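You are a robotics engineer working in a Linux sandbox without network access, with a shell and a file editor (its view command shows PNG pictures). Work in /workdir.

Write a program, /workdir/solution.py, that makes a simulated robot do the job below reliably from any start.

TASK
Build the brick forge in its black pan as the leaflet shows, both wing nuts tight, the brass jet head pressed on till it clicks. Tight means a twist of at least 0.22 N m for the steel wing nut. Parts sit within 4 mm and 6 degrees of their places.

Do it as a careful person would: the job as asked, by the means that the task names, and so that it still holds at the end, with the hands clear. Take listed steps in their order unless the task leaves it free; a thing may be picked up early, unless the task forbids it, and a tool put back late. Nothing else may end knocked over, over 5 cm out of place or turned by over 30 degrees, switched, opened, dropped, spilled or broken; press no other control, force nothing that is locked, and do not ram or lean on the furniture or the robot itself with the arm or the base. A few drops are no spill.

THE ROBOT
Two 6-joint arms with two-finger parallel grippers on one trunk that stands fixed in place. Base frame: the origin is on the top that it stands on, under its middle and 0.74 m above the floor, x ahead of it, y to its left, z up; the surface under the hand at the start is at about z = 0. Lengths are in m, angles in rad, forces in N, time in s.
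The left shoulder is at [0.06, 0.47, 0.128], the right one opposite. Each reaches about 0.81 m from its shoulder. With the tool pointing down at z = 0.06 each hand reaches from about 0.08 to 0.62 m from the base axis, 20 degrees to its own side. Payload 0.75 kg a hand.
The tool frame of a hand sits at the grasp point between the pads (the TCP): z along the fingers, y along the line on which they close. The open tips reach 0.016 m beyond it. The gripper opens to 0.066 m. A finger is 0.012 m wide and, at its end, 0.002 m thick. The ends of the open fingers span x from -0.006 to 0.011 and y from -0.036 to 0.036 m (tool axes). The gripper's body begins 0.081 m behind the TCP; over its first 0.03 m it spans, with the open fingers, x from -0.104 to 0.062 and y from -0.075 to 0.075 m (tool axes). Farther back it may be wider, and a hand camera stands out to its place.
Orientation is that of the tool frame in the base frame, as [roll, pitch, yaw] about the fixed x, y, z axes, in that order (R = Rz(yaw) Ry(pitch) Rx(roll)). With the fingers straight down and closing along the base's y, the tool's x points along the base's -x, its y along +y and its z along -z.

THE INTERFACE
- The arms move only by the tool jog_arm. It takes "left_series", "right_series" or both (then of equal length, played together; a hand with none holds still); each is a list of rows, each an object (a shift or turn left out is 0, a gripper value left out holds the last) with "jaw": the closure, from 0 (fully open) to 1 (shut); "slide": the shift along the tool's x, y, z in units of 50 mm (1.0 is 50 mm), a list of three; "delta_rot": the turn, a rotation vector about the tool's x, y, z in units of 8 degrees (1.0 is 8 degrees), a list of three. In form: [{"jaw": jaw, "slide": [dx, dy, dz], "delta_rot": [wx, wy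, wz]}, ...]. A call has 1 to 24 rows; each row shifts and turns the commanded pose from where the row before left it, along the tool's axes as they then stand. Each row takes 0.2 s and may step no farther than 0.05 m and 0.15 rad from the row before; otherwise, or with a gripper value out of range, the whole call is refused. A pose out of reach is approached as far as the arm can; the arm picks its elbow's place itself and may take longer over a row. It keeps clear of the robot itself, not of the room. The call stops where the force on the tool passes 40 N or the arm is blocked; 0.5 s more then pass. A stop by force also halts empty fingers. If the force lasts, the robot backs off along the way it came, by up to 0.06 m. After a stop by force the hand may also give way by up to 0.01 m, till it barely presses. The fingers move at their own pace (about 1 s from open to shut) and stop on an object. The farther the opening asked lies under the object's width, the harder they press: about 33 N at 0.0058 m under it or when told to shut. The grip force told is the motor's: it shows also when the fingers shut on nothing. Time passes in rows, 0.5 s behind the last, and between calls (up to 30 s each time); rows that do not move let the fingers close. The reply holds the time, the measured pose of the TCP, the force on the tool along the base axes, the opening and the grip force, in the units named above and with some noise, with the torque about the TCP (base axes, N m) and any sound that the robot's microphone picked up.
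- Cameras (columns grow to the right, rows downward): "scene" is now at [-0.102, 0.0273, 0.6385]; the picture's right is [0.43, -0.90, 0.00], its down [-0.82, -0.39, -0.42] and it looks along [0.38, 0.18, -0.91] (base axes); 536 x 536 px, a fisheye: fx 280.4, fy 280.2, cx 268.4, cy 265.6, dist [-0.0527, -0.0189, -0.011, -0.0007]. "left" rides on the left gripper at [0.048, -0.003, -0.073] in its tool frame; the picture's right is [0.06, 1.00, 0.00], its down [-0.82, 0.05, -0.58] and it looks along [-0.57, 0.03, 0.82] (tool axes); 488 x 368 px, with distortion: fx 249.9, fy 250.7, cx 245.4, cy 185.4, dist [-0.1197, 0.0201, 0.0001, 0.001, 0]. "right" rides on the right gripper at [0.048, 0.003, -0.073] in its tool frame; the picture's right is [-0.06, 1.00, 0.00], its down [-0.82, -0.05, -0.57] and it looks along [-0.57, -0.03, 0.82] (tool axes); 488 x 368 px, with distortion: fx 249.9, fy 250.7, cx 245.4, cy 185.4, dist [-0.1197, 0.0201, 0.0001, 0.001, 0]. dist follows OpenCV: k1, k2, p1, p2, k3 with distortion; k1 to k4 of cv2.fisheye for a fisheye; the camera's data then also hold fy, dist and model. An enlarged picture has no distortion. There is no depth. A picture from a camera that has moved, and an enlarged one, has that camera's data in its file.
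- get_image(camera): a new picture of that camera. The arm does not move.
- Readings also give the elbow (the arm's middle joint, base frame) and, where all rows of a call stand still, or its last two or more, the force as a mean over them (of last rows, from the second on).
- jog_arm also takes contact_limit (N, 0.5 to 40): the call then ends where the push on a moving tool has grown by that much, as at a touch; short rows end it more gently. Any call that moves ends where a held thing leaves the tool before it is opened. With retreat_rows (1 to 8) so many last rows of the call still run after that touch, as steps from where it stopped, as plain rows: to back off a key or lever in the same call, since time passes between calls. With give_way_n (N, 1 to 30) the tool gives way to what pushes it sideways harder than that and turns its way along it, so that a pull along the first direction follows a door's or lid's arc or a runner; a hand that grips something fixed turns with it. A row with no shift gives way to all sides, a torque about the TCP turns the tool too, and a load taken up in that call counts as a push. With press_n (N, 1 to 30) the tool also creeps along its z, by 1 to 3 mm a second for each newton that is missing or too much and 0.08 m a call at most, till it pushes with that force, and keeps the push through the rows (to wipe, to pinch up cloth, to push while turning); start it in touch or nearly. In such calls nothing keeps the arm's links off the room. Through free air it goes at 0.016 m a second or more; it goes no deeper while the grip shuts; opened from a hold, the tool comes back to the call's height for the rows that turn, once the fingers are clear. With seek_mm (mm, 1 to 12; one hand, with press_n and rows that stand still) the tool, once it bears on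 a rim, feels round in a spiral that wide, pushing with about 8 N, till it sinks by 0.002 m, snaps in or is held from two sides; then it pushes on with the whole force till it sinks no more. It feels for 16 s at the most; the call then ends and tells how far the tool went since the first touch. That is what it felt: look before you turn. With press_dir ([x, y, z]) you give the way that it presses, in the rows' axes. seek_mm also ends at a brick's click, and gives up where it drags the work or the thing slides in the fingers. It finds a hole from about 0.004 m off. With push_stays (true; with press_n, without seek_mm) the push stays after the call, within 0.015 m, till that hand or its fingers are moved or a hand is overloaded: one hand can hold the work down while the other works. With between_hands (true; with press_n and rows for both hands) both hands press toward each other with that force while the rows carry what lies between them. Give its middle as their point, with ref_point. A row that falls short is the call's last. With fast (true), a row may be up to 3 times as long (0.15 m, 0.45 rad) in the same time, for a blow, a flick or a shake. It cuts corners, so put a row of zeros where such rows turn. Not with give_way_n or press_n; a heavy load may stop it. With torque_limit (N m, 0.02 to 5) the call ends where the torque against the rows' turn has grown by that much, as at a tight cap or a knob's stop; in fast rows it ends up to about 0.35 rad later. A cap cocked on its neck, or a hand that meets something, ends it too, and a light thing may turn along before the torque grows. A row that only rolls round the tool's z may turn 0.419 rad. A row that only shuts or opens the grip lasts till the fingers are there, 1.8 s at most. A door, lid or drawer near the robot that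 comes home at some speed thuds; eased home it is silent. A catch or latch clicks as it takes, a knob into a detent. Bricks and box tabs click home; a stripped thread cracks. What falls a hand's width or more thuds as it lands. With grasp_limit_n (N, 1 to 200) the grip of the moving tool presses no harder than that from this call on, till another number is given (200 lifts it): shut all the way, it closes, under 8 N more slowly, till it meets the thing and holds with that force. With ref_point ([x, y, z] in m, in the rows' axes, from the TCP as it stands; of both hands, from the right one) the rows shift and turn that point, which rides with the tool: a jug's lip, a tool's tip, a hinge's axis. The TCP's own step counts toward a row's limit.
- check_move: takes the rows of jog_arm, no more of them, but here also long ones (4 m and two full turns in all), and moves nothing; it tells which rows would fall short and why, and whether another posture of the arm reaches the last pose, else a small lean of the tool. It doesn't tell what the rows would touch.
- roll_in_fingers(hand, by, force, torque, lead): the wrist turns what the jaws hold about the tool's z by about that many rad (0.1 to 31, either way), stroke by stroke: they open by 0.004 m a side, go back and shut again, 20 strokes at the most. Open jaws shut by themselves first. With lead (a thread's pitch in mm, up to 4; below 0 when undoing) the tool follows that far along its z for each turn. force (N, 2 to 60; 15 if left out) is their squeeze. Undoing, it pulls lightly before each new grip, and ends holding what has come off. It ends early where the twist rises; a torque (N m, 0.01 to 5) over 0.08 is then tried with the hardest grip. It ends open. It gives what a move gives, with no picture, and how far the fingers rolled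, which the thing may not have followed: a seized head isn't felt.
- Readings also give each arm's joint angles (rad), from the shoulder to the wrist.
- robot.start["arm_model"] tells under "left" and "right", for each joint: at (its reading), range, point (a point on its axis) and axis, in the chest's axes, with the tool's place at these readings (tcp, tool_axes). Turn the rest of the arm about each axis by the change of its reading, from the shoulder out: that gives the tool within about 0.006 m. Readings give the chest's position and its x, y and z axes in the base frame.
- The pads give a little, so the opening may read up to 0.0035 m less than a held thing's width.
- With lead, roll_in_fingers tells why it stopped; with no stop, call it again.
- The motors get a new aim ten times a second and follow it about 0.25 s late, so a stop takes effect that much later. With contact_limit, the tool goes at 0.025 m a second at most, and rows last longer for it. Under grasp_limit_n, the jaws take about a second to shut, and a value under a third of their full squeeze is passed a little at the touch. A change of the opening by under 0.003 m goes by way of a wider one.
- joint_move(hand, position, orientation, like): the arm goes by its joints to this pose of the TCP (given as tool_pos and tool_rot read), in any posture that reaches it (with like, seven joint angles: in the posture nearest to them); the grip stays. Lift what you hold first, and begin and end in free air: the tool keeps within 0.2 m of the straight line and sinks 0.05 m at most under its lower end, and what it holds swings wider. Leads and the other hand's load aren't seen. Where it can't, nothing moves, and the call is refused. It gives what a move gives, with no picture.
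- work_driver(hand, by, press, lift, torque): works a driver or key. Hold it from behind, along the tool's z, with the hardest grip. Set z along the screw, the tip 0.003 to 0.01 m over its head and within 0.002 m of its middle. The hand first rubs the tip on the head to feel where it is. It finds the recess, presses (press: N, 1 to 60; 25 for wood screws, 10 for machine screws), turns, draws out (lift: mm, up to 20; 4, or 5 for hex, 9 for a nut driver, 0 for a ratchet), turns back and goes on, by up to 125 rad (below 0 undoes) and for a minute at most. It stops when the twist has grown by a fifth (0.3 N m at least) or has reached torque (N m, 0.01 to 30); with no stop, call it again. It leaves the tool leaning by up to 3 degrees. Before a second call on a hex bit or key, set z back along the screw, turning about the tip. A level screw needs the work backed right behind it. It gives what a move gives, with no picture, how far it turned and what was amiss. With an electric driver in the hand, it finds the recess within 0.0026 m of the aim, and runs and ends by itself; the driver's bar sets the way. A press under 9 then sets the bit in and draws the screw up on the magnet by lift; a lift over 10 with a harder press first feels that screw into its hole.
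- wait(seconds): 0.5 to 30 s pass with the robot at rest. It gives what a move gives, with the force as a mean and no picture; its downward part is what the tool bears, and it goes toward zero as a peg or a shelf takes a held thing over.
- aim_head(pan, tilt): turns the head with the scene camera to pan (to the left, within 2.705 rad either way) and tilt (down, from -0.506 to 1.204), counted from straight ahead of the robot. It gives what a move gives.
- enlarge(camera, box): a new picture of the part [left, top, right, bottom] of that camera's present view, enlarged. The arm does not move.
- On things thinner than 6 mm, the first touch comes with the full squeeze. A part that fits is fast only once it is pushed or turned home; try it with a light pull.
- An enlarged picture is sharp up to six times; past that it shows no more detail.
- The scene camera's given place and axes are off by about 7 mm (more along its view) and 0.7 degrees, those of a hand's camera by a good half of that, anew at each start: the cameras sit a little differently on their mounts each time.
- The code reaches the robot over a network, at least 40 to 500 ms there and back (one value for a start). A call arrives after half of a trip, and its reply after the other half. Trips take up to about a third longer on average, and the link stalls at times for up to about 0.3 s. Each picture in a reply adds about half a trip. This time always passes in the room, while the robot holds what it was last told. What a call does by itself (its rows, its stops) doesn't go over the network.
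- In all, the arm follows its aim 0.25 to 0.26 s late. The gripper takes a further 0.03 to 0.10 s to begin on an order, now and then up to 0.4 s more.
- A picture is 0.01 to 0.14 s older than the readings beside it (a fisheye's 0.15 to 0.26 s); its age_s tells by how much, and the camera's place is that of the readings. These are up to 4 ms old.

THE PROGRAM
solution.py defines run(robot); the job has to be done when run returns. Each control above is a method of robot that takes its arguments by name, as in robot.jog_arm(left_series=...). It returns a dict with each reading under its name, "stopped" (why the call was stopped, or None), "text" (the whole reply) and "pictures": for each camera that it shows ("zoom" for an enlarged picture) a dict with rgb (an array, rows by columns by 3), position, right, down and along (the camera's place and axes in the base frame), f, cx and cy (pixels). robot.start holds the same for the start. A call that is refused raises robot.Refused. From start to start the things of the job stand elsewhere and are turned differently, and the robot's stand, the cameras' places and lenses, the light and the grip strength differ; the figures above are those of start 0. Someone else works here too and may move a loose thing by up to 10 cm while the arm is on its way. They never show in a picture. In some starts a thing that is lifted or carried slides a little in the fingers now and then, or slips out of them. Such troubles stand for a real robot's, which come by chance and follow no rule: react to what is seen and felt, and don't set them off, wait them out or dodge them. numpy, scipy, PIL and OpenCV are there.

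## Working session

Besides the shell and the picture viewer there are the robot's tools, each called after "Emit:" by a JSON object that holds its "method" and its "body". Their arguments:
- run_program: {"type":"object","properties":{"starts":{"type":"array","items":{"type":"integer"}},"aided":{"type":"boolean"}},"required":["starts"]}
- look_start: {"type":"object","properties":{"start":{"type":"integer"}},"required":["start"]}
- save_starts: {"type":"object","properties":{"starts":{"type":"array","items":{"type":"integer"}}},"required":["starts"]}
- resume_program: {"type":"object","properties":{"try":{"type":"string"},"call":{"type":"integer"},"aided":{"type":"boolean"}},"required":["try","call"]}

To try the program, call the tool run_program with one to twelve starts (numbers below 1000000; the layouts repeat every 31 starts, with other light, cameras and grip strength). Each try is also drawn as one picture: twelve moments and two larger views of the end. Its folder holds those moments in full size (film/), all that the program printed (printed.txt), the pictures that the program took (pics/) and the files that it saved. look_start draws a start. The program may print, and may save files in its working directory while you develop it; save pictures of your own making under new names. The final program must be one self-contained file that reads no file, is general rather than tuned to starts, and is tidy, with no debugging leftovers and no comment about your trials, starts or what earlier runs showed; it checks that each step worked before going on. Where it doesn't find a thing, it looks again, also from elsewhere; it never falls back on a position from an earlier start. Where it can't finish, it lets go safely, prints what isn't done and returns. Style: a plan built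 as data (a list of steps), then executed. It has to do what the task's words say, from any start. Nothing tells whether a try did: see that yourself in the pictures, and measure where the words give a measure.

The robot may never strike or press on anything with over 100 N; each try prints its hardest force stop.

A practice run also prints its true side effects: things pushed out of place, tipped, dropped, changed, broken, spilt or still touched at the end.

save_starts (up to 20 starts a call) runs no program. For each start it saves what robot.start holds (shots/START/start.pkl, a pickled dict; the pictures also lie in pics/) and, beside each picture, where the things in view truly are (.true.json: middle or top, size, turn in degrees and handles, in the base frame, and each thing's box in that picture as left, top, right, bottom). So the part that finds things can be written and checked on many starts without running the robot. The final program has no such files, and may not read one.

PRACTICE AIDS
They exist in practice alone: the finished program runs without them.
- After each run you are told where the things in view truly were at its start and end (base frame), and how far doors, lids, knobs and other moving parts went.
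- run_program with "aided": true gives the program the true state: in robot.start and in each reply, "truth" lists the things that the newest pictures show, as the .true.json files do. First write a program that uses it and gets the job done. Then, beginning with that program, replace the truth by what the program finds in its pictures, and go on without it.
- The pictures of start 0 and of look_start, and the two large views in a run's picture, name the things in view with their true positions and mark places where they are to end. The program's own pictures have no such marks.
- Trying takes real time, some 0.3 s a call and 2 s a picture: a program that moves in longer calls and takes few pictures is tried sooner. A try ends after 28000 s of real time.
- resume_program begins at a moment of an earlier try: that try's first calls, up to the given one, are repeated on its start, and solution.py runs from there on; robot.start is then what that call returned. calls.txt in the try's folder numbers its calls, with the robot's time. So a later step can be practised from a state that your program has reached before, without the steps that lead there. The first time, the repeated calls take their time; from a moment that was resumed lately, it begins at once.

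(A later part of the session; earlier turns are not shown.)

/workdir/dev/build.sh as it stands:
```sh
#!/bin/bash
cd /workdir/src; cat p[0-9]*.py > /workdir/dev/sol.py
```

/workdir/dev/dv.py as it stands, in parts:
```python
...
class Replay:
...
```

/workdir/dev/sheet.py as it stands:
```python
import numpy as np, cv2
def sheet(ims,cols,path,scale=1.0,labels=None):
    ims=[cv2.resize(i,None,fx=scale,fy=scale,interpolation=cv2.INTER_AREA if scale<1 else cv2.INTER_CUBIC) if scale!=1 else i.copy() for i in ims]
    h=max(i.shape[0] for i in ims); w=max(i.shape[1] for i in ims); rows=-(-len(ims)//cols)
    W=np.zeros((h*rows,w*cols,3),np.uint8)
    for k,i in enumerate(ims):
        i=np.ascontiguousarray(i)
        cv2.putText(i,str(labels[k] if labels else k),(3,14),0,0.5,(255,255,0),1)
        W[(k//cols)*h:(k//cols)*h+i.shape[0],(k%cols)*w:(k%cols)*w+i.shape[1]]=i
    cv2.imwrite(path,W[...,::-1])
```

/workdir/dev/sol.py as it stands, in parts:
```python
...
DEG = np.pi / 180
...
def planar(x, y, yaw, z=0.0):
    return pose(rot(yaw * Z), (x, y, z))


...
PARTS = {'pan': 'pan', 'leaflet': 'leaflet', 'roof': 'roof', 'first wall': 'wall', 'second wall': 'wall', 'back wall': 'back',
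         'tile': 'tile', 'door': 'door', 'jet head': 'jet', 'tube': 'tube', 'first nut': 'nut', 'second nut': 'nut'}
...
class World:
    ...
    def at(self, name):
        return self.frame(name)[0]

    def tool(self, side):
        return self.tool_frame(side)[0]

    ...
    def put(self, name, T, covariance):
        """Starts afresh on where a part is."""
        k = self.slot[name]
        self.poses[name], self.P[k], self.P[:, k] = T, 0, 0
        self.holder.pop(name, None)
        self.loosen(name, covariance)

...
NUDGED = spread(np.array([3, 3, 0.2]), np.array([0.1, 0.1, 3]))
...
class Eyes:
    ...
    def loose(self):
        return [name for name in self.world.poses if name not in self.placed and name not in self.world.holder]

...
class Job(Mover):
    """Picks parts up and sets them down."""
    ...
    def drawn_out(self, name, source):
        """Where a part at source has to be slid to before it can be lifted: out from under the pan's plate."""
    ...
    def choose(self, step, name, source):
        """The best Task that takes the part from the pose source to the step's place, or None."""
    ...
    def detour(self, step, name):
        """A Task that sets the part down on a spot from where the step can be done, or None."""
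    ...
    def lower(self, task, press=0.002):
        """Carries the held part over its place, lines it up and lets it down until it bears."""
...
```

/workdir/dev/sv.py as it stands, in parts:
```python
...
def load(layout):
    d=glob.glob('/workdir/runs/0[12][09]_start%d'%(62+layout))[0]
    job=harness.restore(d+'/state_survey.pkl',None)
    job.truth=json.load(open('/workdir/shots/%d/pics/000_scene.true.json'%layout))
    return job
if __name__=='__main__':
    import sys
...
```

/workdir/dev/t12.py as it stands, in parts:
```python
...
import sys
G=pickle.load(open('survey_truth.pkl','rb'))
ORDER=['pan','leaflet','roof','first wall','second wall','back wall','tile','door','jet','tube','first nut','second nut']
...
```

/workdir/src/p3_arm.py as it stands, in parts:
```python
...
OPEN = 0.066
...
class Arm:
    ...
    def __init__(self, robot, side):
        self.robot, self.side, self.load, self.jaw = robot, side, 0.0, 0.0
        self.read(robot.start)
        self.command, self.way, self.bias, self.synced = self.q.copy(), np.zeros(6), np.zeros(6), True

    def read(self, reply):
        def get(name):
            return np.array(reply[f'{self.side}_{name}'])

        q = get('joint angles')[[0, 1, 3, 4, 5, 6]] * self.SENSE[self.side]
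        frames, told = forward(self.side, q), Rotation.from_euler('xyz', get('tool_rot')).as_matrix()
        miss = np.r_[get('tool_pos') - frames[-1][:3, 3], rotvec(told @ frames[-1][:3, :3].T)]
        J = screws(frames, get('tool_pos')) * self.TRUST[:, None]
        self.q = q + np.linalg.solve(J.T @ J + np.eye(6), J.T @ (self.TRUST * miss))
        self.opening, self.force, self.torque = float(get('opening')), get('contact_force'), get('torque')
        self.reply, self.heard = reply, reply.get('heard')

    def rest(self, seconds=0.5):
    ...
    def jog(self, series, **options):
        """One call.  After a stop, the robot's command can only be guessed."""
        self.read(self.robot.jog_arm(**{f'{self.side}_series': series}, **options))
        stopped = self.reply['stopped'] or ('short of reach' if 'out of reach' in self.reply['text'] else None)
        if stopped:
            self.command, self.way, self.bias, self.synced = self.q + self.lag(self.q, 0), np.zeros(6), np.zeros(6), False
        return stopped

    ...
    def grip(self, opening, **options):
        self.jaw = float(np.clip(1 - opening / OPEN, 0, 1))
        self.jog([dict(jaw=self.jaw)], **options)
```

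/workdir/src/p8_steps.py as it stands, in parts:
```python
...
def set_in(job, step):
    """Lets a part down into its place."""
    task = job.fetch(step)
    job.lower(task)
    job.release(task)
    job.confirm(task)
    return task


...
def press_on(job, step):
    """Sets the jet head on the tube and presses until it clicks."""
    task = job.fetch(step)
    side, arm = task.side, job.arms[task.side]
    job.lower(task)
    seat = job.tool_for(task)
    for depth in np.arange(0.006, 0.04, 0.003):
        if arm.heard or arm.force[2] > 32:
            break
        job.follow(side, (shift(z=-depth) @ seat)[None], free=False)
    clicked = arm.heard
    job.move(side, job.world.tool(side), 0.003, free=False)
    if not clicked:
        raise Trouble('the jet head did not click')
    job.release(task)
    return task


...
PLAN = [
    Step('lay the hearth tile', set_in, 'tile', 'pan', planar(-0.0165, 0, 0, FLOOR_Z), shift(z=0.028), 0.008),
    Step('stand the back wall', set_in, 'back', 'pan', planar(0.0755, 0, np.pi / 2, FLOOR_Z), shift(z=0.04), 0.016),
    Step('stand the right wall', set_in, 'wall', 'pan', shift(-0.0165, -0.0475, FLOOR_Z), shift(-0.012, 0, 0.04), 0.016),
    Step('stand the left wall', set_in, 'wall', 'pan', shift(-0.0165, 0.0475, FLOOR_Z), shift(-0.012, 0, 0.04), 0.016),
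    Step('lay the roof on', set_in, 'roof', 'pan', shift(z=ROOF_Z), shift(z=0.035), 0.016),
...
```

```bash
cd /workdir; python3 - <<'EOF'
p='/workdir/src/p3_arm.py'; s=open(p).read()
s=s.replace("""        self.reply, self.heard = reply, reply.get('heard')
""","""        self.reply, self.clicked = reply, self.clicked or any(word in str(reply.get('heard')) for word in ('snap', 'click'))
""").replace("self.robot, self.side, self.load, self.jaw = robot, side, 0.0, 0.0","self.robot, self.side, self.load, self.clicked = robot, side, 0.0, False")
s=s.replace("""        self.jaw = float(np.clip(1 - opening / OPEN, 0, 1))
        self.jog([dict(jaw=self.jaw)], **options)""","""        self.jog([dict(jaw=float(np.clip(1 - opening / OPEN, 0, 1)))], **options)""")
open(p,'w').write(s)
p='/workdir/src/p8_steps.py'; s=open(p).read()
s=s.replace("""    job.lower(task)
    seat =""","""    arm.clicked = False
    job.lower(task)
    seat =""").replace("if arm.heard or","if arm.clicked or").replace("    clicked = arm.heard\n","").replace("if not clicked:","if not arm.clicked:")
open(p,'w').write(s)
p='/workdir/dev/dv.py'; s=open(p).read()
open(p,'w').write(s)
EOF
bash dev/build.sh; cd dev; cat > t14.py <<'EOF'
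from dv import *
import sys
G=pickle.load(open('survey_truth.pkl','rb'))
def mk(l):
    job=Job(Replay(pickle.load(open('/workdir/shots/%d/start.pkl'%l,'rb')))); w=job.world
    for n,T in G[l]['poses'].items(): w.put({'jet':'jet head'}.get(n,n),T,NUDGED)
    if 'leaflet' not in w.poses: w.put('leaflet',planar(.62,-.35,0),NUDGED)
    job.placed=['pan']; return job
def dry(job):
    w=job.world; s=''
    def desc(t):
        return '%s%.0f(%.1f)'%(t.side[0].upper(),np.arcsin(-t.tool[2,0]*1)/DEG*-1,t.cost)
    for step in PLAN:
        if step.lead is None: continue
        s+=' | '+step.kind+' '
        for _ in range(2):
            names=[n for n in job.loose() if PARTS[n]==step.kind]
            ts=[t for t in (job.choose(step,n,w.at(n)) for n in names) if t]
            if ts: t=min(ts,key=lambda t:t.cost); break
            t=next(filter(None,(job.detour(step,n) for n in names)),None)
            if not t: break
            s+=desc(t)+'>%s>'%(w.at(t.base)@t.place)[:2,3]; w.put(t.name,w.at(t.base)@t.place,NUDGED); t=None
        if t:
            d=job.drawn_out(t.name,w.at(t.name))[:2,3]-w.at(t.name)[:2,3]
            s+=desc(t)+(' out%s'%(d*1e3).round() if d.any() else '')
        else: s+='NONE'
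        n=t.name if t else names[0]; w.put(n,w.at(step.base)@step.place,NUDGED); job.placed.append(n)
    return s
if __name__=='__main__':
  for l in map(int,sys.argv[1:]):
    t0=time.time(); s=dry(mk(l)); print(l,'%.0fs'%(time.time()-t0),s,flush=True)
EOF
export OMP_NUM_THREADS=1 OPENBLAS_NUM_THREADS=1; (python3 t14.py 0 1 2 3 4 5 6 7 8 9 > /tmp/o1 2>&1 &  python3 t14.py 10 11 12 13 14 15 16 17 18 19 > /tmp/o2 2>&1; wait); cat /tmp/o1 /tmp/o2
```

```text
0 29s  | tile L-0(1.1) | back L-34(0.6) | wall L-34(0.7) | wall L-20(0.6) | roof R-20(0.3) | nut L-0(0.1) | nut L-0(0.0)>[ 0.14 -0.03]>R-0(0.1) | tube R-34(0.6) | jet R-27(1.2) | door L-0(1.0)
1 127s  | tile R-20(1.2) | back L-41(0.8) | wall L-0(0.0)>[0.2  0.12]>R-20(0.6) | wall L-20(0.6) | roof R-10(0.2) | nut NONE | nut L-0(0.0)>[ 0.14 -0.09]>R-0(0.1) | tube R-20(0.3) | jet R-20(0.5) | door L-34(0.7)>[0.17 0.  ]>R-0(1.0)
2 27s  | tile L-0(2.3) out[-20.  20.] | back L-27(0.6) | wall L-34(0.7) | wall L-20(0.6) | roof R-20(0.3) | nut L-0(0.1) | nut L-10(0.2)>[ 0.2  -0.09]>R-0(0.1) | tube R-34(0.6) | jet R-27(0.7) | door R-0(1.0)
3 16s  | tile L-0(1.0) out[0. 8.] | back L-10(0.2) | wall L-20(0.6) | wall L-20(0.6) | roof R-20(0.3) out[ -7. -27.] | nut L-0(0.1) | nut R-0(1.3) | tube R-34(0.6) | jet R-34(0.8) | door R-0(1.0)
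4 36s  | tile R-0(1.0) | back L-27(0.6) | wall L-34(0.7) | wall L-20(0.6) | roof R-20(0.3) out[-6. -6.] | nut L-0(0.1) | nut L-0(0.0)>[ 0.17 -0.  ]>R-0(0.1) | tube R-34(0.6) | jet R-27(0.7) | door R-0(1.0)
5 46s  | tile L-20(1.3) | back L-41(0.8) | wall L-0(0.0)>[0.2  0.09]>R-20(0.6) | wall L-20(0.6) | roof R-10(0.2) | nut NONE | nut R-0(0.1) | tube R-20(0.3) | jet R-20(0.5) | door L-0(1.0)
6 15s  | tile L-0(1.1) | back L-34(0.6) | wall L-34(0.7) | wall L-20(0.6) | roof R-20(0.3) | nut L-0(0.1) | nut R-0(0.1) | tube R-34(0.6) | jet R-27(0.7) | door R-0(1.0)
7 42s  | tile L-0(1.1) | back L-27(0.6) | wall R-20(0.6) | wall L-20(0.6) | roof R-20(0.3) | nut L-0(0.1) | nut L-0(0.0)>[0.14 0.  ]>R-0(0.1) | tube R-34(0.6) | jet R-27(0.7) | door L-0(1.0)
8 42s  | tile L-0(1.0) | back L-34(1.5) | wall L-34(0.7) | wall L-20(0.6) | roof R-20(0.3) | nut L-0(0.1) | nut L27(1.0)>[ 0.17 -0.09]>R-0(0.1) | tube R-34(0.6) | jet R-27(0.7) | door R-0(1.0)
9 30s  | tile L-0(1.0) | back L-27(0.6) | wall L-34(0.7) | wall L-20(0.6) | roof R-20(0.3) out[  0. -72.] | nut L-0(0.1) | nut NONE | tube R-34(0.6) | jet L-27(0.7) | door R-0(1.0)
10 20s  | tile L-0(1.0) | back L-27(0.6) | wall R-20(0.6) | wall L-20(0.6) | roof R-20(0.3) out[ 17. -62.] | nut L-0(0.1) | nut NONE | tube R-34(0.7) | jet R-27(0.7) | door R-0(1.0)
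11 12s  | tile R-0(1.0) | back L-34(0.6) | wall L-34(0.7) | wall L-20(0.6) | roof R-20(0.3) | nut L-0(0.1) | nut R-0(0.1) | tube R-34(0.6) | jet R34(2.4) | door R-0(1.0)
12 23s  | tile L-0(1.9) out[ 6. 10.] | back L-27(0.6) | wall L-34(0.7) | wall L-20(0.6) | roof R-20(0.3) out[-11. -11.] | nut L-0(0.1) | nut L-0(0.0)>[ 0.2  -0.03]>R-0(0.1) | tube R-34(0.6) | jet R-27(0.7) | door R-0(1.0)
13 16s  | tile L-0(1.0) | back L-20(0.3) | wall L-20(0.6) | wall L-20(0.6) | roof R-27(0.5) | nut L-0(0.1) | nut NONE | tube L-20(0.3) | jet L-20(0.5) | door R-0(1.0)
14 91s  | tile R-0(1.0) | back L-41(0.8) | wall L-0(0.0)>[ 0.17 -0.06]>R-20(0.6) | wall L-20(0.6) | roof R-10(0.2) | nut NONE | nut L-10(0.3)>[ 0.2  -0.09]>R-0(0.1) | tube R-20(0.3) | jet R-41(2.2) out[ -6. -10.] | door R-0(1.0)
15 31s  | tile L-0(1.1) | back L-27(0.6) | wall L-34(0.7) | wall L-20(0.6) | roof R-20(0.3) out[-19. -70.] | nut L-0(0.1) | nut L-0(0.2)>[0.17 0.  ]>R-0(0.1) | tube R-34(0.6) | jet R-27(0.7) | door R-0(1.0)
16 38s  | tile L-0(1.0) | back L-27(0.6) | wall R-20(0.6) | wall L-20(0.6) | roof R-20(0.3) | nut L-0(0.1) | nut L-0(0.3)>[ 0.17 -0.  ]>R-0(0.1) | tube R-34(0.6) | jet R-27(1.7) | door R-0(1.0)
17 15s  | tile L-0(1.0) | back L-34(0.6) | wall L-20(0.6) | wall L-20(0.6) | roof R-27(0.5) | nut L-0(0.1) | nut NONE | tube R-41(0.7) | jet L-20(0.5) | door R-0(1.0)
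18 14s  | tile L-0(1.1) | back L-34(0.6) | wall L-34(0.7) | wall L-20(0.6) | roof R-20(0.3) | nut L-0(0.1) | nut R-0(0.1) | tube R-34(0.6) | jet R-27(0.7) | door R-0(1.0)
19 32s  | tile L-20(1.8) | back L-34(0.6) | wall L-34(0.7) | wall L-20(0.6) | roof R-20(0.3) | nut L-0(0.1) | nut L-0(0.0)>[ 0.14 -0.  ]>R-0(0.1) | tube R-34(0.6) | jet R-27(0.7) | door R-0(1.0)
```

```bash
cd /workdir/runs; grep -h -i "body\|fell short\|falls short\|out of reach" */printed.txt */log.txt */calls.txt 2>/dev/null | cut -c1-330 | sort | uniq -c | sort -rn | head -8; python3 - <<'EOF'
import pickle,glob
seen=set()
for f in glob.glob('/workdir/runs/*/recs.pkl'):
    recs,_=pickle.load(open(f,'rb'))
    for n,name,k,r in recs:
        for key in r:
            if key not in seen: seen.add(key)
        for ln in r['text'].split('\n'):
            if ':' in ln and ln.split(':')[0] in r: continue
            t=''.join(c for c in ln if not c.isdigit())[:150]
            if t[:50] not in seen: seen.add(t[:50]); print(f[14:17],n,name,ln[:220])
EOF
```

```text
      1 [257 398] TEXT right hand out of reach, approached as far as the arm can: row 5 (row 5: the arm would meet the robot's body; short by 0.011 m and 0.0 rad)
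015 2 enlarge 2.47 times; it has an f, cx and cy of its own
```

```bash
cd /workdir && ls src dev && wc -l src/*.py && cat dev/build.sh && cat src/p0*.py src/p1*.py
```

```text
dev:
__pycache__
ba0.py
ba0b.py
ba1.pkl
ba1.py
ba2.pkl
ba2.py
ba3.pkl
ba3.py
build.sh
cams.pkl
dv.py
g2.py
grid.py
harness.py
kfit.py
kin0.py
p7_old.txt
p7_prev.txt
run_first5.py
sceneT.pkl
sheet.py
sol.py
survey_truth.pkl
sv.py
t1.py
t10.py
t11.py
t12.py
t13.py
t14.py
t2.py
t3.py
t4.py
t5.py
t6.py
t7.py
t8.py
t9.py
vis0.py
vs.py
w0.pkl

src:
p0_head.py
p1_shapes.py
p2_see.py
p3_arm.py
p4_world.py
p5_route.py
p6_find.py
p7_job.py
p8_steps.py
  100 src/p0_head.py
  183 src/p1_shapes.py
  154 src/p2_see.py
  142 src/p3_arm.py
  168 src/p4_world.py
  114 src/p5_route.py
   86 src/p6_find.py
  484 src/p7_job.py
  222 src/p8_steps.py
 1653 total
#!/bin/bash
cd /workdir/src; cat p[0-9]*.py > /workdir/dev/sol.py
"""Builds the brick forge in its pan, in the order of the leaflet.

One Kalman filter keeps the poses of all parts together with the errors of the
arms and cameras.  It is fed by fitting edge models of the parts to enlarged
pictures.  The job is the list PLAN; each step is checked before the next one.
Lengths are in m and angles in rad unless a name says otherwise.
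"""
import itertools
from collections import namedtuple

import cv2
import numpy as np
from scipy.spatial import ConvexHull
from scipy.spatial.transform import Rotation

cv2.setNumThreads(1)
DEG = np.pi / 180
X, Y, Z = np.eye(3)


class Trouble(Exception):
    """An attempt did not work; it may be made again."""


# ---------------------------------------------------------------- rigid motions

def rot(vector):
    return Rotation.from_rotvec(np.asarray(vector, float)).as_matrix()


def rotvec(R):
    return Rotation.from_matrix(R).as_rotvec()


def pose(R=np.eye(3), p=(0, 0, 0)):
    """Homogeneous transform; stacks of rotations or points give a stack."""
    R, p = np.asarray(R, float), np.asarray(p, float)
    T = np.zeros(np.broadcast_shapes(R.shape[:-2], p.shape[:-1]) + (4, 4))
    T[..., :3, :3], T[..., :3, 3], T[..., 3, 3] = R, p, 1
    return T


def shift(x=0.0, y=0.0, z=0.0):
    return pose(p=(x, y, z))


def turn(axis, angle):
    return pose(rot(np.multiply.outer(angle, axis)))


def planar(x, y, yaw, z=0.0):
    return pose(rot(yaw * Z), (x, y, z))


def inv(T):
    Rt = np.swapaxes(T[..., :3, :3], -1, -2)
    return pose(Rt, -(Rt @ T[..., :3, 3:])[..., 0])


def apply(T, points):
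    return np.asarray(points) @ np.swapaxes(T[..., :3, :3], -1, -2) + (T[:3, 3] if T.ndim == 2 else T[:, None, :3, 3])


def twist(x):
    return pose(rot(x[3:]), x[:3])


def untwist(T):
    return np.r_[T[:3, 3], rotvec(T[:3, :3])]


def adjoint(T):
    """Carries a small motion (shift, turn) from the frame T to its parent frame."""
    R, A = T[:3, :3], np.zeros((6, 6))
    A[:3, :3] = A[3:, 3:] = R
    A[:3, 3:] = np.cross(T[:3, 3], R.T).T
    return A


def unit(v):
    return v / (np.linalg.norm(v, axis=-1, keepdims=True) + 1e-12)


def wrap(angle, period=2 * np.pi):
    return (angle + period / 2) % period - period / 2


def heading(T):
    return np.arctan2(T[1, 0], T[0, 0])


def tilt(T):
    return np.arccos(np.clip(T[2, 2], -1, 1))


def spread(shift_mm, turn_deg):
    """Covariance of a small motion from standard deviations (one for all axes, or three)."""
    return np.diag(np.r_[np.ones(3) * shift_mm * 1e-3, np.ones(3) * turn_deg * DEG] ** 2)


# ---------------------------------------------------------------- shapes

COLOURS = dict(wood=(190, 135, 80), orange=(228, 140, 62), white=(215, 200, 172), black=(62, 54, 50),
               steel=(160, 158, 160), brass=(190, 135, 25), iron=(74, 60, 52), hole=(30, 24, 20),
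               plank=(165, 120, 80), finger=(32, 28, 25), paper=(170, 165, 160), room=(110, 100, 88))


def features(rgb):
    """Brightness and two colour ratios on a log scale, so that steps do not depend on exposure."""
    log = np.log(np.asarray(rgb, np.float32) + 12)
    r, g, b = log[..., 0], log[..., 1], log[..., 2]
    return np.stack([(r + g + b) / 3, 1.5 * (r - b), 2.0 * (r - g)], -1)


class Solid:
    """A convex piece.  Without a colour it only hides things; weight is the trust in its edges."""

    def __init__(self, points, colour=None, weight=1.0, rounding=0.0, radius=None):
        points = np.asarray(points, float)
        hull = ConvexHull(points)
        faces = hull.equations
        self.paint, self.colour = colour, features(COLOURS[colour]) if colour else np.full(3, np.nan)
        self.weight, self.rounding, self.radius = weight if colour else 0.0, rounding, radius
        self.matt = colour != 'brass'       # highlights hide the creases of a shiny piece
        self.planes = faces[np.unique(np.round(faces, 5) + 0.0, axis=0, return_index=True)[1]]
        self.triangles = points[hull.simplices]
        i, k = np.nonzero(hull.neighbors > np.arange(len(faces))[:, None])
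        n1, n2 = faces[i, :3], faces[hull.neighbors[i, k], :3]
        edges = np.stack([self.triangles[i, (k + 1) % 3], self.triangles[i, (k + 2) % 3], n1, n2])
        self.edges = edges[:, (n1 * n2).sum(1) < 0.9999]
        self.middle, self.half = (points.max(0) + points.min(0)) / 2, np.ptp(points, axis=0) / 2
        self.reach = np.linalg.norm(points - self.middle, axis=1).max()

    def hit(self, origin, rays):
        """Indices of the rays that meet the solid, their lengths and the normals met."""
        c = self.middle - origin
        k = np.flatnonzero(c @ c - (rays @ c) ** 2 < self.reach ** 2)
        slope = rays[k] @ self.planes[:, :3].T
        t = -(self.planes[:, :3] @ origin + self.planes[:, 3]) / np.where(slope == 0, 1e-12, slope)
        entries = np.where(slope < 0, t, -np.inf)
        near = entries.max(1)
        ok = (near > 0) & (near < np.where(slope >= 0, t, np.inf).min(1))
        return k[ok], near[ok], self.planes[entries[ok].argmax(1), :3]

    def gap(self, points):
        """Distance of points from the solid, never overstated; below zero inside it."""
        d = np.abs(points - self.middle)
        if self.radius:
            d = np.stack([np.hypot(d[:, 0], d[:, 1]) - self.radius, d[:, 2] - self.half[2]], 1)
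        else:
            d = d - self.half
        outline = np.linalg.norm(np.maximum(d, 0), axis=1) + np.minimum(d.max(1), 0)
        if self.radius:
            return outline
        return np.maximum(outline, (points @ self.planes[:, :3].T + self.planes[:, 3]).max(1))

    def skin(self, step):
        points = []
        for a, b, c in self.triangles:
            n = int(np.linalg.norm([a - b, b - c, c - a], axis=1).max() / step * 1.5) + 1
            u, v = np.nonzero(np.add.outer(np.arange(n + 1), np.arange(n + 1)) <= n)
            points.append(a + np.outer(u / n, b - a) + np.outer(v / n, c - a))
        points = np.vstack([self.edges[0], self.edges[1]] + points)
        return points[np.unique(np.round(points / step), axis=0, return_index=True)[1]]


def box(xs, ys, zs, *look, **options):
    return Solid(list(itertools.product(xs, ys, zs)), *look, **options)


def lathe(profile, colour=None, weight=1.0, at=(0, 0), sides=24, phase=0.0):
    angles = phase + np.arange(sides) * 2 * np.pi / sides
    points = [(at[0] + r * np.cos(a), at[1] + r * np.sin(a), z) for r, z in profile for a in angles]
    return Solid(points, colour, weight, radius=max(r for r, _ in profile))


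def cylinder(r, z0, z1, *look, **options):
    return lathe([(r, z0), (r, z1)], *look, **options)


def slices(*levels):
    return [(x, y, z) for z, xs, ys in levels for x in xs for y in ys]


def brick(sx, sy, sz, colour):
    levels = ((0.0015, 0), (0.0003, 0.004), (0.0003, sz))
    corners = [(a * (sx / 2 - inset), b * (sy / 2 - inset), z) for inset, z in levels for a in (-1, 1) for b in (-1, 1)]
    return [Solid(corners, colour, rounding=0.0017)]


FLOOR_Z = 0.028     # top of the pan's plate
ROOF_Z = 0.113      # top of the walls
STRAP_Z = 0.0255    # top of the roof's strap over the roof's underside
COLLAR_Z = 0.061
ROD_Y, ROD_Z = 0.089, 0.1515
PITCH = 0.00125
FLANGE_Z, TUBE_Z = 0.052, 0.115
HUB_R, HUB_Z = 0.0093, 0.0132


def pan_shape():
    """The pan; its origin is on the table between the rods and its x points to the back."""
    def rim(xs, ys, top):
        return box(xs, ys, (FLOOR_Z, top), 'black', 0.3)

    solids = [box((-0.1346, 0.097), (-0.104, 0.104), (FLOOR_Z - 0.003, FLOOR_Z), 'black'),
              rim((0.093, 0.096), (-0.0674, 0.0674), 0.0432), rim((-0.0955, -0.0925), (-0.0674, 0.0674), 0.0355),
              rim((-0.132, -0.129), (-0.0395, 0.0395), 0.038)]
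    for s in (-1, 1):
        solids += [lathe([(0.004, FLOOR_Z), (0.004, ROD_Z - 0.001), (0.003, ROD_Z)], 'steel', at=(0, s * ROD_Y), sides=16),
                   cylinder(0.0068, FLOOR_Z, FLOOR_Z + 0.006, 'steel', 0.4, at=(0, s * ROD_Y), sides=6, phase=np.pi / 2),
                   rim((-0.0955, 0.096), (s * 0.0644, s * 0.0674), 0.0432),
                   rim((-0.0925, 0.0588), (s * 0.0275, s * 0.0305), 0.0315),
                   rim((-0.132, -0.0955), (s * 0.0365, s * 0.0395), 0.038)]
        for x in (-0.1113, 0.0737):
            solids += [box((x - 0.0123, x + 0.0123), (s * 0.08, s * 0.1282), (0, 0.0028), 'black'),
                       cylinder(0.0068, 0.0028, 0.0088, 'steel', 0.4, at=(x, s * 0.1163), sides=6)]
    return solids


def nut_shape():
    wing = [(0.008, 0.0035), (0.0213, 0.0085), (0.0236, 0.0225), (0.0215, 0.025), (0.0145, 0.025), (0.008, HUB_Z)]
    return [cylinder(HUB_R, 0, HUB_Z, 'steel'), cylinder(0.0053, HUB_Z, HUB_Z + 1e-4, 'hole')] + [
        Solid([(s * x, y, z) for x, z in wing for y in (-0.00225, 0.00225)], 'steel') for s in (-1, 1)]


SHAPES = dict(
    pan=pan_shape(),
    tile=brick(0.15, 0.052, 0.025, 'orange'),
    back=brick(0.126, 0.032, 0.085, 'white'),
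    wall=brick(0.15, 0.032, 0.085, 'white'),
    door=brick(0.07, 0.032, 0.055, 'orange'),
    roof=[box((-0.0915, 0.0915), (-0.0627, 0.0627), (0, 0.025), 'white', rounding=0.0005),
          box((-0.0163, 0.0163), (-0.1035, 0.1035), (0.0225, STRAP_Z), 'iron'),
          cylinder(0.0142, STRAP_Z, COLLAR_Z, 'iron')],
    nut=nut_shape(),
    tube=[lathe([(0.0095, 0), (0.0104, 0.002), (0.0104, TUBE_Z - 0.0032), (0.009, TUBE_Z)], 'iron'),
          cylinder(0.0145, FLANGE_Z, 0.0585, 'iron')],
    jet=[lathe([(0.0144, 0), (0.015, 0.0006), (0.0148, 0.033), (0.013, 0.0368), (0.0048, 0.0388)], 'brass'),
         lathe([(0.0048, 0.038), (0.0048, 0.0435), (0.0034, 0.0448)], 'brass'), cylinder(0.0034, 0.044, 0.054, 'brass')],
    leaflet=[Solid(slices((0, (-0.095, -0.093), (-0.21, 0.21)), (0.265, (0.056, 0.058), (-0.21, 0.21))), 'paper'),
             box((-0.093, 0.0965), (-0.21, 0.21), (0, 0.002), 'paper')])

SHOULDERS = dict(left=np.array([0.06, 0.47, 0.128]), right=np.array([0.06, -0.47, 0.128]))
OTHER = dict(left='right', right='left')
# The bench, its holder for the tube and the wall behind it, in the frame of the pan, which is bolted to the bench.
TABLE = [box((-0.46, 0.34), (-0.6, 0.6), (-0.03, 0), 'wood', 0)]
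HOLDER = [box((-0.176, -0.129), (-0.441, -0.271), (0, 0.006), 'plank'), box((-0.176, -0.129), (-0.441, -0.392), (0.006, 0.04), 'iron')]
SHED = [box((0.36, 0.4), (-0.7, 0.7), (0, 1))]
TRUNK = [cylinder(0.06, 0, 0.03, sides=8), Solid(slices((0, (-0.03, 0.035), (-0.03, 0.03)), (0.4, (-0.14, -0.08), (-0.03, 0.03))))]
TRUNK += [cylinder(r, 0, top, at=p[:2], sides=8) for p in SHOULDERS.values() for r, top in ((0.115, 0.025), (0.075, 0.16))]
TRUNK += [box((x - 0.21, x), (y - 0.06, y + 0.06), (0, 0.085)) for x, y, _ in SHOULDERS.values()]


def finger_shape(s):
    """One finger in the tool's axes, with its pad at y = 0."""
    tip = (0.016, (-0.003, 0.009), (0, s * 0.001))
    middle = (-0.032, (-0.025, 0.020), (s * 0.004, s * 0.025))
    root = (-0.055, (-0.032, 0.028), (s * 0.008, s * 0.028))
    carriage = (-0.075, (-0.03, 0.026), (s * 0.008, s * 0.04))
    return [Solid(slices(tip, middle), 'finger'), Solid(slices(middle, root)), Solid(slices(root, carriage))]


FINGERS = {s: finger_shape(s) for s in (-1, 1)}
PALM = [box((-0.026, 0.018), (-0.076, 0.076), (-0.102, -0.071)), box((-0.042, 0.022), (-0.032, 0.032), (-0.22, -0.1)),
        box((-0.12, -0.035), (-0.03, 0.03), (-0.15, -0.095))]
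LENS = [box((0.018, 0.061), (-0.014, 0.014), (-0.09, -0.066))]
LINK = [box((-0.035, 0.035), (-0.045, 0.045), (-0.02, 0.32))]


def skin(solids, step):
    return np.vstack([solid.skin(step) for solid in solids])


FINGER_SKINS = {s: skin(FINGERS[s], 0.007) for s in FINGERS}
PALM_SKIN = skin(PALM + LENS, 0.016)
SKINS = {kind: skin(solids, 0.01) for kind, solids in SHAPES.items() if kind not in ('pan', 'leaflet')}


def finger_points(opening):
    return np.vstack([points + s * opening / 2 * Y for s, points in FINGER_SKINS.items()])
```

```bash
cd /workdir && cat src/p2*.py src/p3*.py
```

```text
# ---------------------------------------------------------------- fitting shapes to pictures

Edges = namedtuple('Edges', 'points pixels normals steps weights')
Fit = namedtuple('Fit', 'motion information pull share count')


class View:
    """An enlarged (pinhole) picture.  T is the camera's pose as now believed."""

    def __init__(self, camera, picture):
        self.camera, self.rgb = camera, np.asarray(picture['rgb'])
        self.f, self.centre = picture['f'], np.array([picture['cx'], picture['cy']])
        axes = np.array([picture['right'], picture['down'], picture['along']]).T
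        self.T = self.told = pose(Rotation.from_matrix(axes).as_matrix(), picture['position'])
        self.size = np.array(self.rgb.shape[1::-1])

    def project(self, points):
        Q = apply(inv(self.T), points)
        return Q[..., :2] / np.maximum(Q[..., 2:], 1e-3) * self.f + self.centre

    def inside(self, pixels, margin=6):
        return ((pixels > margin) & (pixels < self.size - 1 - margin)).all(-1)

    def rays(self, pixels):
        return unit(np.c_[(pixels - self.centre) / self.f, np.ones(len(pixels))] @ self.T[:3, :3].T)

    def cast(self, pixels, scene):
        """Depth, solid (its id) and expected colour features at these pixels."""
        rays, eye = self.rays(pixels), self.T[:3, 3]
        depth, owner = np.full(len(rays), np.inf), np.zeros(len(rays), np.int64)
        colour = np.tile(features(COLOURS['room']), (len(rays), 1))
        for T, solids in scene:
            origin, local = (eye - T[:3, 3]) @ T[:3, :3], rays @ T[:3, :3]
            for solid in solids:
                k, t, normals = solid.hit(origin, local)
                nearer = t < depth[k]
                k = k[nearer]
                depth[k], owner[k] = t[nearer], id(solid)
                colour[k] = solid.colour + np.outer(np.maximum(normals[nearer] @ T[2, :3], 0) - 1, (0.45, 0, 0))
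        return depth, owner, colour

    def edges(self, T, solids, scene, count=220):
        """Points on the visible edges of a shape at T, with the colour step expected across each."""
        eye, rows = apply(inv(T), self.T[:3, 3]), []
        for solid in (solid for solid in solids if solid.weight):
            a, b, n1, n2 = solid.edges
            front1, front2, bend = ((eye - a) * n1).sum(1) > 0, ((eye - a) * n2).sum(1) > 0, (n1 * n2).sum(1)
            outward = unit(np.cross(b - a, eye - a))
            outward *= np.sign(((n1 + n2) * outward).sum(1))[:, None]
            corner = (n1 + n2) / (1 + bend[:, None])
            inset = solid.rounding * (np.where((front1 ^ front2)[:, None], outward, unit(corner)) - corner)
            shown = (front1 ^ front2) | (front1 & front2 & (bend < 0.8) & solid.matt)
            rows.append((a[shown], b[shown], inset[shown], np.full(shown.sum(), solid.weight), np.full(shown.sum(), id(solid))))
        a, b, inset, weights, owners = map(np.concatenate, zip(*rows))
        lengths = np.linalg.norm(self.project(apply(T, a)) - self.project(apply(T, b)), axis=1).clip(1e-6, 900)
        ends = np.cumsum(lengths)
        marks = np.arange(1.0, ends[-1], np.clip(ends[-1] / count, 2.5, 9))
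        k = np.searchsorted(ends, marks)
        points = b[k] + ((ends[k] - marks) / lengths[k])[:, None] * (a - b)[k]
        world = apply(T, points)
        pixels = self.project(world)
        keep = self.inside(pixels) & ((world - self.T[:3, 3]) @ self.T[:3, 2] > 0.02)
        k, points, world, pixels = k[keep], points[keep], world[keep], pixels[keep]
        normals = unit(self.project(apply(T, points + 1e-4 * unit(b - a)[k])) - pixels)[:, ::-1] * (1, -1)
        probes = np.vstack([pixels, pixels - 2 * normals, pixels + 2 * normals])
        depth, owner, colour = (np.split(found, 3) for found in self.cast(probes, [(T, solids)] + scene))
        steps = colour[2] - colour[1]
        keep = ((depth[0] > np.linalg.norm(world - self.T[:3, 3], axis=1) - 5e-4) & np.isfinite(steps[:, 0])
                & ((owner[1] == owners[k]) | (owner[2] == owners[k])))
        weights = weights[k] * np.where(world[:, 2] < 0.001, 0.3, 1)
        points = (points + inset[k])[keep]
        return Edges(points, self.project(apply(T, points)), normals[keep], steps[keep], weights[keep])

    def jacobian(self, T, points, directions):
        """Pixels that points move along directions for a small motion of their body, in its own axes."""
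        C = inv(self.T) @ T
        Q = apply(C, points)
        g = (np.c_[directions, -(directions * Q[:, :2]).sum(1) / Q[:, 2]] * (self.f / Q[:, 2:])) @ C[:3, :3]
        return np.c_[g, np.cross(points, g)]

    def match(self, edges, reach):
        """Offset along its normal and quality (0 to 1) of the picture's edge nearest to each model edge."""
        offsets = np.arange(-reach - 2, reach + 2.01, 0.5)
        line = edges.pixels[:, None] + offsets[:, None] * edges.normals[:, None]
        along = (edges.normals[:, ::-1] * (-1, 1))[:, None]
        image = self.rgb.astype(np.float32)
        profile = np.mean([cv2.remap(image, (line + k * along).astype(np.float32), None, cv2.INTER_LINEAR,
                                     borderMode=cv2.BORDER_REPLICATE) for k in (-1.5, 0, 1.5)], 0)
        F, offsets, rows = features(profile), offsets[4:-4], np.arange(len(line))
        jumps = F[:, 8:] - F[:, :-8]
        signed = np.linalg.norm(edges.steps, axis=1) > 0.1
        score = np.where(signed[:, None], np.einsum('nkc,nc->nk', jumps, unit(edges.steps)), np.linalg.norm(jumps, axis=2))
        best = np.argmax(score * np.exp(-(offsets / reach) ** 2), 1)
        light = (profile / 255) ** 2
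        slope = np.einsum('nkc,nc->nk', light[:, 6:-2] - light[:, 2:-6], unit(light[rows, best + 8] - light[rows, best]))
        near = np.abs(np.arange(len(offsets)) - best[:, None]) <= 4
        peak = np.argmax(np.where(near, slope, -np.inf), 1).clip(1, len(offsets) - 2)
        y0, y1, y2 = (slope[rows, peak + k] for k in (-1, 0, 1))
        sharp = (y1 >= y0) & (y1 >= y2)
        fine = np.where(sharp, 0.25 * (y0 - y2) / np.minimum(y0 - 2 * y1 + y2, -1e-9), 0)
        return offsets[peak] + fine, sharp * np.clip((score[rows, best] - 0.04) / 0.2, 0, 1) * np.where(signed, 1, 0.3)

    def search(self, T, edges, prior):
        """The motion within the prior that lays the edges best on the picture, by a shrinking random search."""
        use = np.linalg.norm(edges.steps, axis=1) > 0.25
        points, pixels, normals, steps, weights = (field[use] for field in edges)
        if len(points) < 12:
            return np.zeros(6)
        root = np.linalg.cholesky(prior + 1e-14 * np.eye(6))
        J = np.stack([self.jacobian(T, points, np.tile(d, (len(points), 1))) @ root for d in np.eye(2)])
        blur = np.clip(np.sqrt(np.percentile((J ** 2).sum((0, 2)), 80)) / 4, 1.5, 8)
        expected = (steps / np.maximum((steps ** 2).sum(1, keepdims=True), 0.1)).astype(np.float32)
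        random, mean, scale, F = np.random.default_rng(0), np.zeros(6), np.eye(6), features(self.rgb)
        for trials in (1200, 800, 400, 400, 300, 300, 200, 200):
            smooth = cv2.GaussianBlur(F, (0, 0), blur) * np.float32(0.31 * np.hypot(blur, 1))
            z = np.vstack([mean, mean + random.standard_normal((trials, 6)) @ scale.T])
            where = (pixels + np.einsum('dnk,tk->tnd', J, z)).astype(np.float32)
            seen = sum(normals[:, d] * np.einsum('tnc,nc->tn', cv2.remap(cv2.Sobel(smooth, -1, 1 - d, d), where, None,
                                                                         cv2.INTER_LINEAR), expected) for d in (0, 1))
            score = np.clip(seen, -0.2, 1) @ weights / weights.sum() - 0.004 * (z ** 2).sum(1)
            elite = z[np.argsort(-score)[:24]]
            mean = elite[:8].mean(0)
            scale = np.linalg.cholesky((elite - mean).T @ (elite - mean) / 20 + 0.1 * scale @ scale.T + 1e-6 * np.eye(6))
            blur = max(1.5, 0.75 * blur)
        return root @ mean

    def fit(self, T, solids, scene, prior):
        """Fits a shape expected at T, give or take the prior.  None where too little of it shows."""
        edges = self.edges(T, solids, scene)
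        if len(edges.points) < 14:
            return None
        J = self.jacobian(T, edges.points, edges.normals)
        doubt = np.sqrt(np.percentile(((J @ prior) * J).sum(1), 80))
        motion = self.search(T, edges, prior) if doubt > 2.5 else np.zeros(6)
        for reach, again in ((6, doubt > 2.5), (4, False), (3, True), (2.5, False)):
            here = T @ twist(motion)
            if again:
                edges = self.edges(here, solids, scene)
                if len(edges.points) < 14:
                    return None
            edges = edges._replace(pixels=self.project(apply(here, edges.points)))
            offsets, quality = self.match(edges, reach)
            J = self.jacobian(here, edges.points, edges.normals)
            residual, target = offsets, offsets + J @ motion
            for _ in range(3):
                w = edges.weights * quality / (1 + (3.5 * residual / reach) ** 2) / 1.2 ** 2
                information, pull = J.T @ (w[:, None] * J), J.T @ (w * target)
                motion = prior @ np.linalg.solve(np.eye(6) + information @ prior, pull)
                residual = target - J @ motion
        telling = edges.weights * np.clip(np.linalg.norm(edges.steps, axis=1) / 0.6, 0.05, 1)
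        share = telling @ (quality / (1 + (residual / 1.5) ** 4)) / telling.sum()
        return Fit(motion, information, pull, share, telling.sum())


# ---------------------------------------------------------------- arms

UPPER_ARM, FOREARM, HAND = np.array([0.06, 0, 0.3]), 0.3, 0.2
LIMITS = np.array([[-3.0, -1.7, 0.45, -2.9, 0.25, -2.98], [3.0, 1.15, 3.0, 2.9, 2.14, 2.98]])
JOINT_AXES = np.array([Z, Y, Y, Z, Y, Z])
LINKS = np.array([0 * Z, UPPER_ARM, 0 * Z, FOREARM * Z, 0 * Z, HAND * Z])
OPEN = 0.066


def forward(side, q):
    """Frames of the six joints and of the tool for joint angles q (one set or a stack)."""
    frames, T = [], pose(p=SHOULDERS[side])
    for axis, link, angle in zip(JOINT_AXES, LINKS, np.moveaxis(q, -1, 0)):
        frames.append(T @ turn(axis, angle))
        T = frames[-1] @ pose(p=link)
    return frames + [T]


def backward(side, T):
    """Joint angles for tool poses; out of reach, the elbow comes out straight and so beyond LIMITS."""
    wrist = T[..., :3, 3] - HAND * T[..., :3, 2] - SHOULDERS[side]
    waist = np.arctan2(wrist[..., 1], wrist[..., 0])
    d, upper = np.linalg.norm(wrist, axis=-1), np.linalg.norm(UPPER_ARM)
    slope = np.arccos(wrist[..., 2] / d)
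    shoulder = slope - np.arccos(np.clip((upper ** 2 + d ** 2 - FOREARM ** 2) / (2 * upper * d), -1, 1))
    forearm = slope + np.arccos(np.clip((FOREARM ** 2 + d ** 2 - upper ** 2) / (2 * FOREARM * d), -1, 1))
    shoulder = shoulder - np.arctan2(UPPER_ARM[0], UPPER_ARM[2])
    R = (inv(turn(Z, waist) @ turn(Y, forearm)) @ T)[..., :3, :3]
    return np.stack([waist, shoulder, forearm - shoulder, np.arctan2(R[..., 1, 2], R[..., 0, 2]),
                     np.arccos(np.clip(R[..., 2, 2], -1, 1)), np.arctan2(R[..., 2, 1], -R[..., 2, 0])], -1)


def screws(frames, about):
    """Shift of the point about, and turn, for a unit turn of each joint (one column each)."""
    axes = np.array([frame[:3, :3] @ axis for frame, axis in zip(frames, JOINT_AXES)])
    return np.vstack([np.cross(axes, about - np.array(frames)[:6, :3, 3]).T, axes.T])


def gravity(side, q, load):
    """Torque of the weight about each joint (N m)."""
    f = forward(side, q)
    p = [frame[..., :3, 3] for frame in f]
    masses = ((1, 0.8, 0.35 * p[1] + 0.65 * p[2]), (2, 0.75, (p[2] + p[4]) / 2), (4, 0.75, 0.55 * p[4] + 0.45 * p[6]), (5, load, p[6]))
    return np.stack([sum((np.cross(at - p[j], -9.81 * mass * Z) * (f[j][..., :3, :3] @ JOINT_AXES[j])).sum(-1)
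                         for link, mass, at in masses if link >= j) for j in range(6)], -1)


class Arm:
    """Moves one arm by its joints, making up for their sag and for the dead band of their friction."""

    SAG = np.array([0, -0.15, -0.13, -0.5, -0.5, 0]) * DEG          # per N m
    BAND = np.array([0.15, 0.05, 0.05, 0.06, 0.17, 0.12]) * DEG
    BAND_PER_LOAD = np.array([0, 0.095, 0.07, 0, 0, 0]) * DEG       # per N m
    GRAIN = np.array([4, 4, 6, 12, 10, 18]) * 1e-4                  # smaller errors are lost in the readings
    TRUST = np.array([8, 8, 8, 0.7, 0.7, 0.7])                      # in the tool's readings against the joints'
    SENSE = dict(left=np.array([-1, 1, 1, -1, 1, -1]), right=np.ones(6))

    def __init__(self, robot, side):
        self.robot, self.side, self.load, self.clicked = robot, side, 0.0, False
        self.read(robot.start)
        self.command, self.way, self.bias, self.synced = self.q.copy(), np.zeros(6), np.zeros(6), True

    def read(self, reply):
        def get(name):
            return np.array(reply[f'{self.side}_{name}'])

        q = get('joint angles')[[0, 1, 3, 4, 5, 6]] * self.SENSE[self.side]
        frames, told = forward(self.side, q), Rotation.from_euler('xyz', get('tool_rot')).as_matrix()
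        miss = np.r_[get('tool_pos') - frames[-1][:3, 3], rotvec(told @ frames[-1][:3, :3].T)]
        J = screws(frames, get('tool_pos')) * self.TRUST[:, None]
        self.q = q + np.linalg.solve(J.T @ J + np.eye(6), J.T @ (self.TRUST * miss))
        self.opening, self.force, self.torque = float(get('opening')), get('contact_force'), get('torque')
        self.reply, self.clicked = reply, self.clicked or any(word in str(reply.get('heard')) for word in ('snap', 'click'))

    def rest(self, seconds=0.5):
        self.read(self.robot.wait(seconds=seconds))

    def lag(self, q, way):
        """How far the command has to lie beyond q for joints that move the given way."""
        torque = gravity(self.side, q, self.load)
        return self.SAG * torque + way * (self.BAND + self.BAND_PER_LOAD * np.abs(torque))

    def send(self, commands, **options):
        """Plays joint commands as rows, 0.2 s each.  Returns why the call stopped early, or None."""
        rows = []
        for command in commands:
            ends = forward(self.side, np.array([self.command, command]))[-1]
            step = untwist(inv(ends[0]) @ ends[1])
            pieces = int(max(np.linalg.norm(step[:3]) / 0.044, np.linalg.norm(step[3:]) / 0.135)) + 1
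            qs = np.linspace(self.command, command, pieces + 1)
            Ts = forward(self.side, qs)[-1]
            rows += [(q, untwist(step)) for q, step in zip(qs[1:], inv(Ts[:-1]) @ Ts[1:])]
            self.command = command
        for first in range(0, len(rows), 24):
            series = [dict(slide=(step[:3] / 0.05).tolist(), delta_rot=(step[3:] / (8 * DEG)).tolist())
                      for _, step in rows[first:first + 24]]
            stopped = self.jog(series, **options)
            if stopped:
                return stopped
        return None

    def jog(self, series, **options):
        """One call.  After a stop, the robot's command can only be guessed."""
        self.read(self.robot.jog_arm(**{f'{self.side}_series': series}, **options))
        stopped = self.reply['stopped'] or ('short of reach' if 'out of reach' in self.reply['text'] else None)
        if stopped:
            self.command, self.way, self.bias, self.synced = self.q + self.lag(self.q, 0), np.zeros(6), np.zeros(6), False
        return stopped

    def sync(self):
        """Makes the guessed command the robot's own.  The hand has to be in free air."""
        if not self.synced:
            self.command, self.bias, self.synced = self.q + self.lag(self.q, self.way), np.zeros(6), True
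            T = forward(self.side, self.command)[-1]
            self.read(self.robot.joint_move(hand=self.side, position=T[:3, 3].tolist(),
                                            orientation=Rotation.from_matrix(T[:3, :3]).as_euler('xyz').tolist(),
                                            like=list(self.reply[f'{self.side}_joint angles'])))

    def roll(self, angle, step=0.4, **options):
        """Turns the last joint alone; above zero it tightens."""
        rows = int(abs(angle) / step) + 1
        self.command = self.command + np.r_[np.zeros(5), angle]
        return self.jog([dict(delta_rot=[0, 0, float(angle / rows / (8 * DEG))])] * rows, **options)

    def follow(self, qs, free=True, **options):
        """Leads the joints through qs.  In free air, what they then fall short by corrects the next move."""
        start, aim, aims, ways = self.q, self.q, [], []
        for q in qs:
            moves = np.abs(q - aim) > self.GRAIN
            self.way, aim = np.where(moves, np.sign(q - aim), self.way), np.where(moves, q, aim)
            aims.append(aim)
            ways.append(self.way)
        lags = self.lag(np.array(aims), np.array(ways))
        stopped = self.send(aims + lags + self.bias, **options)
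        if free and not stopped:
            self.bias += (0.9 if np.abs(aim - start).max() > 0.15 else 0.55) * (aim - self.q)
        return stopped

    def grip(self, opening, **options):
        self.jog([dict(jaw=float(np.clip(1 - opening / OPEN, 0, 1)))], **options)
```

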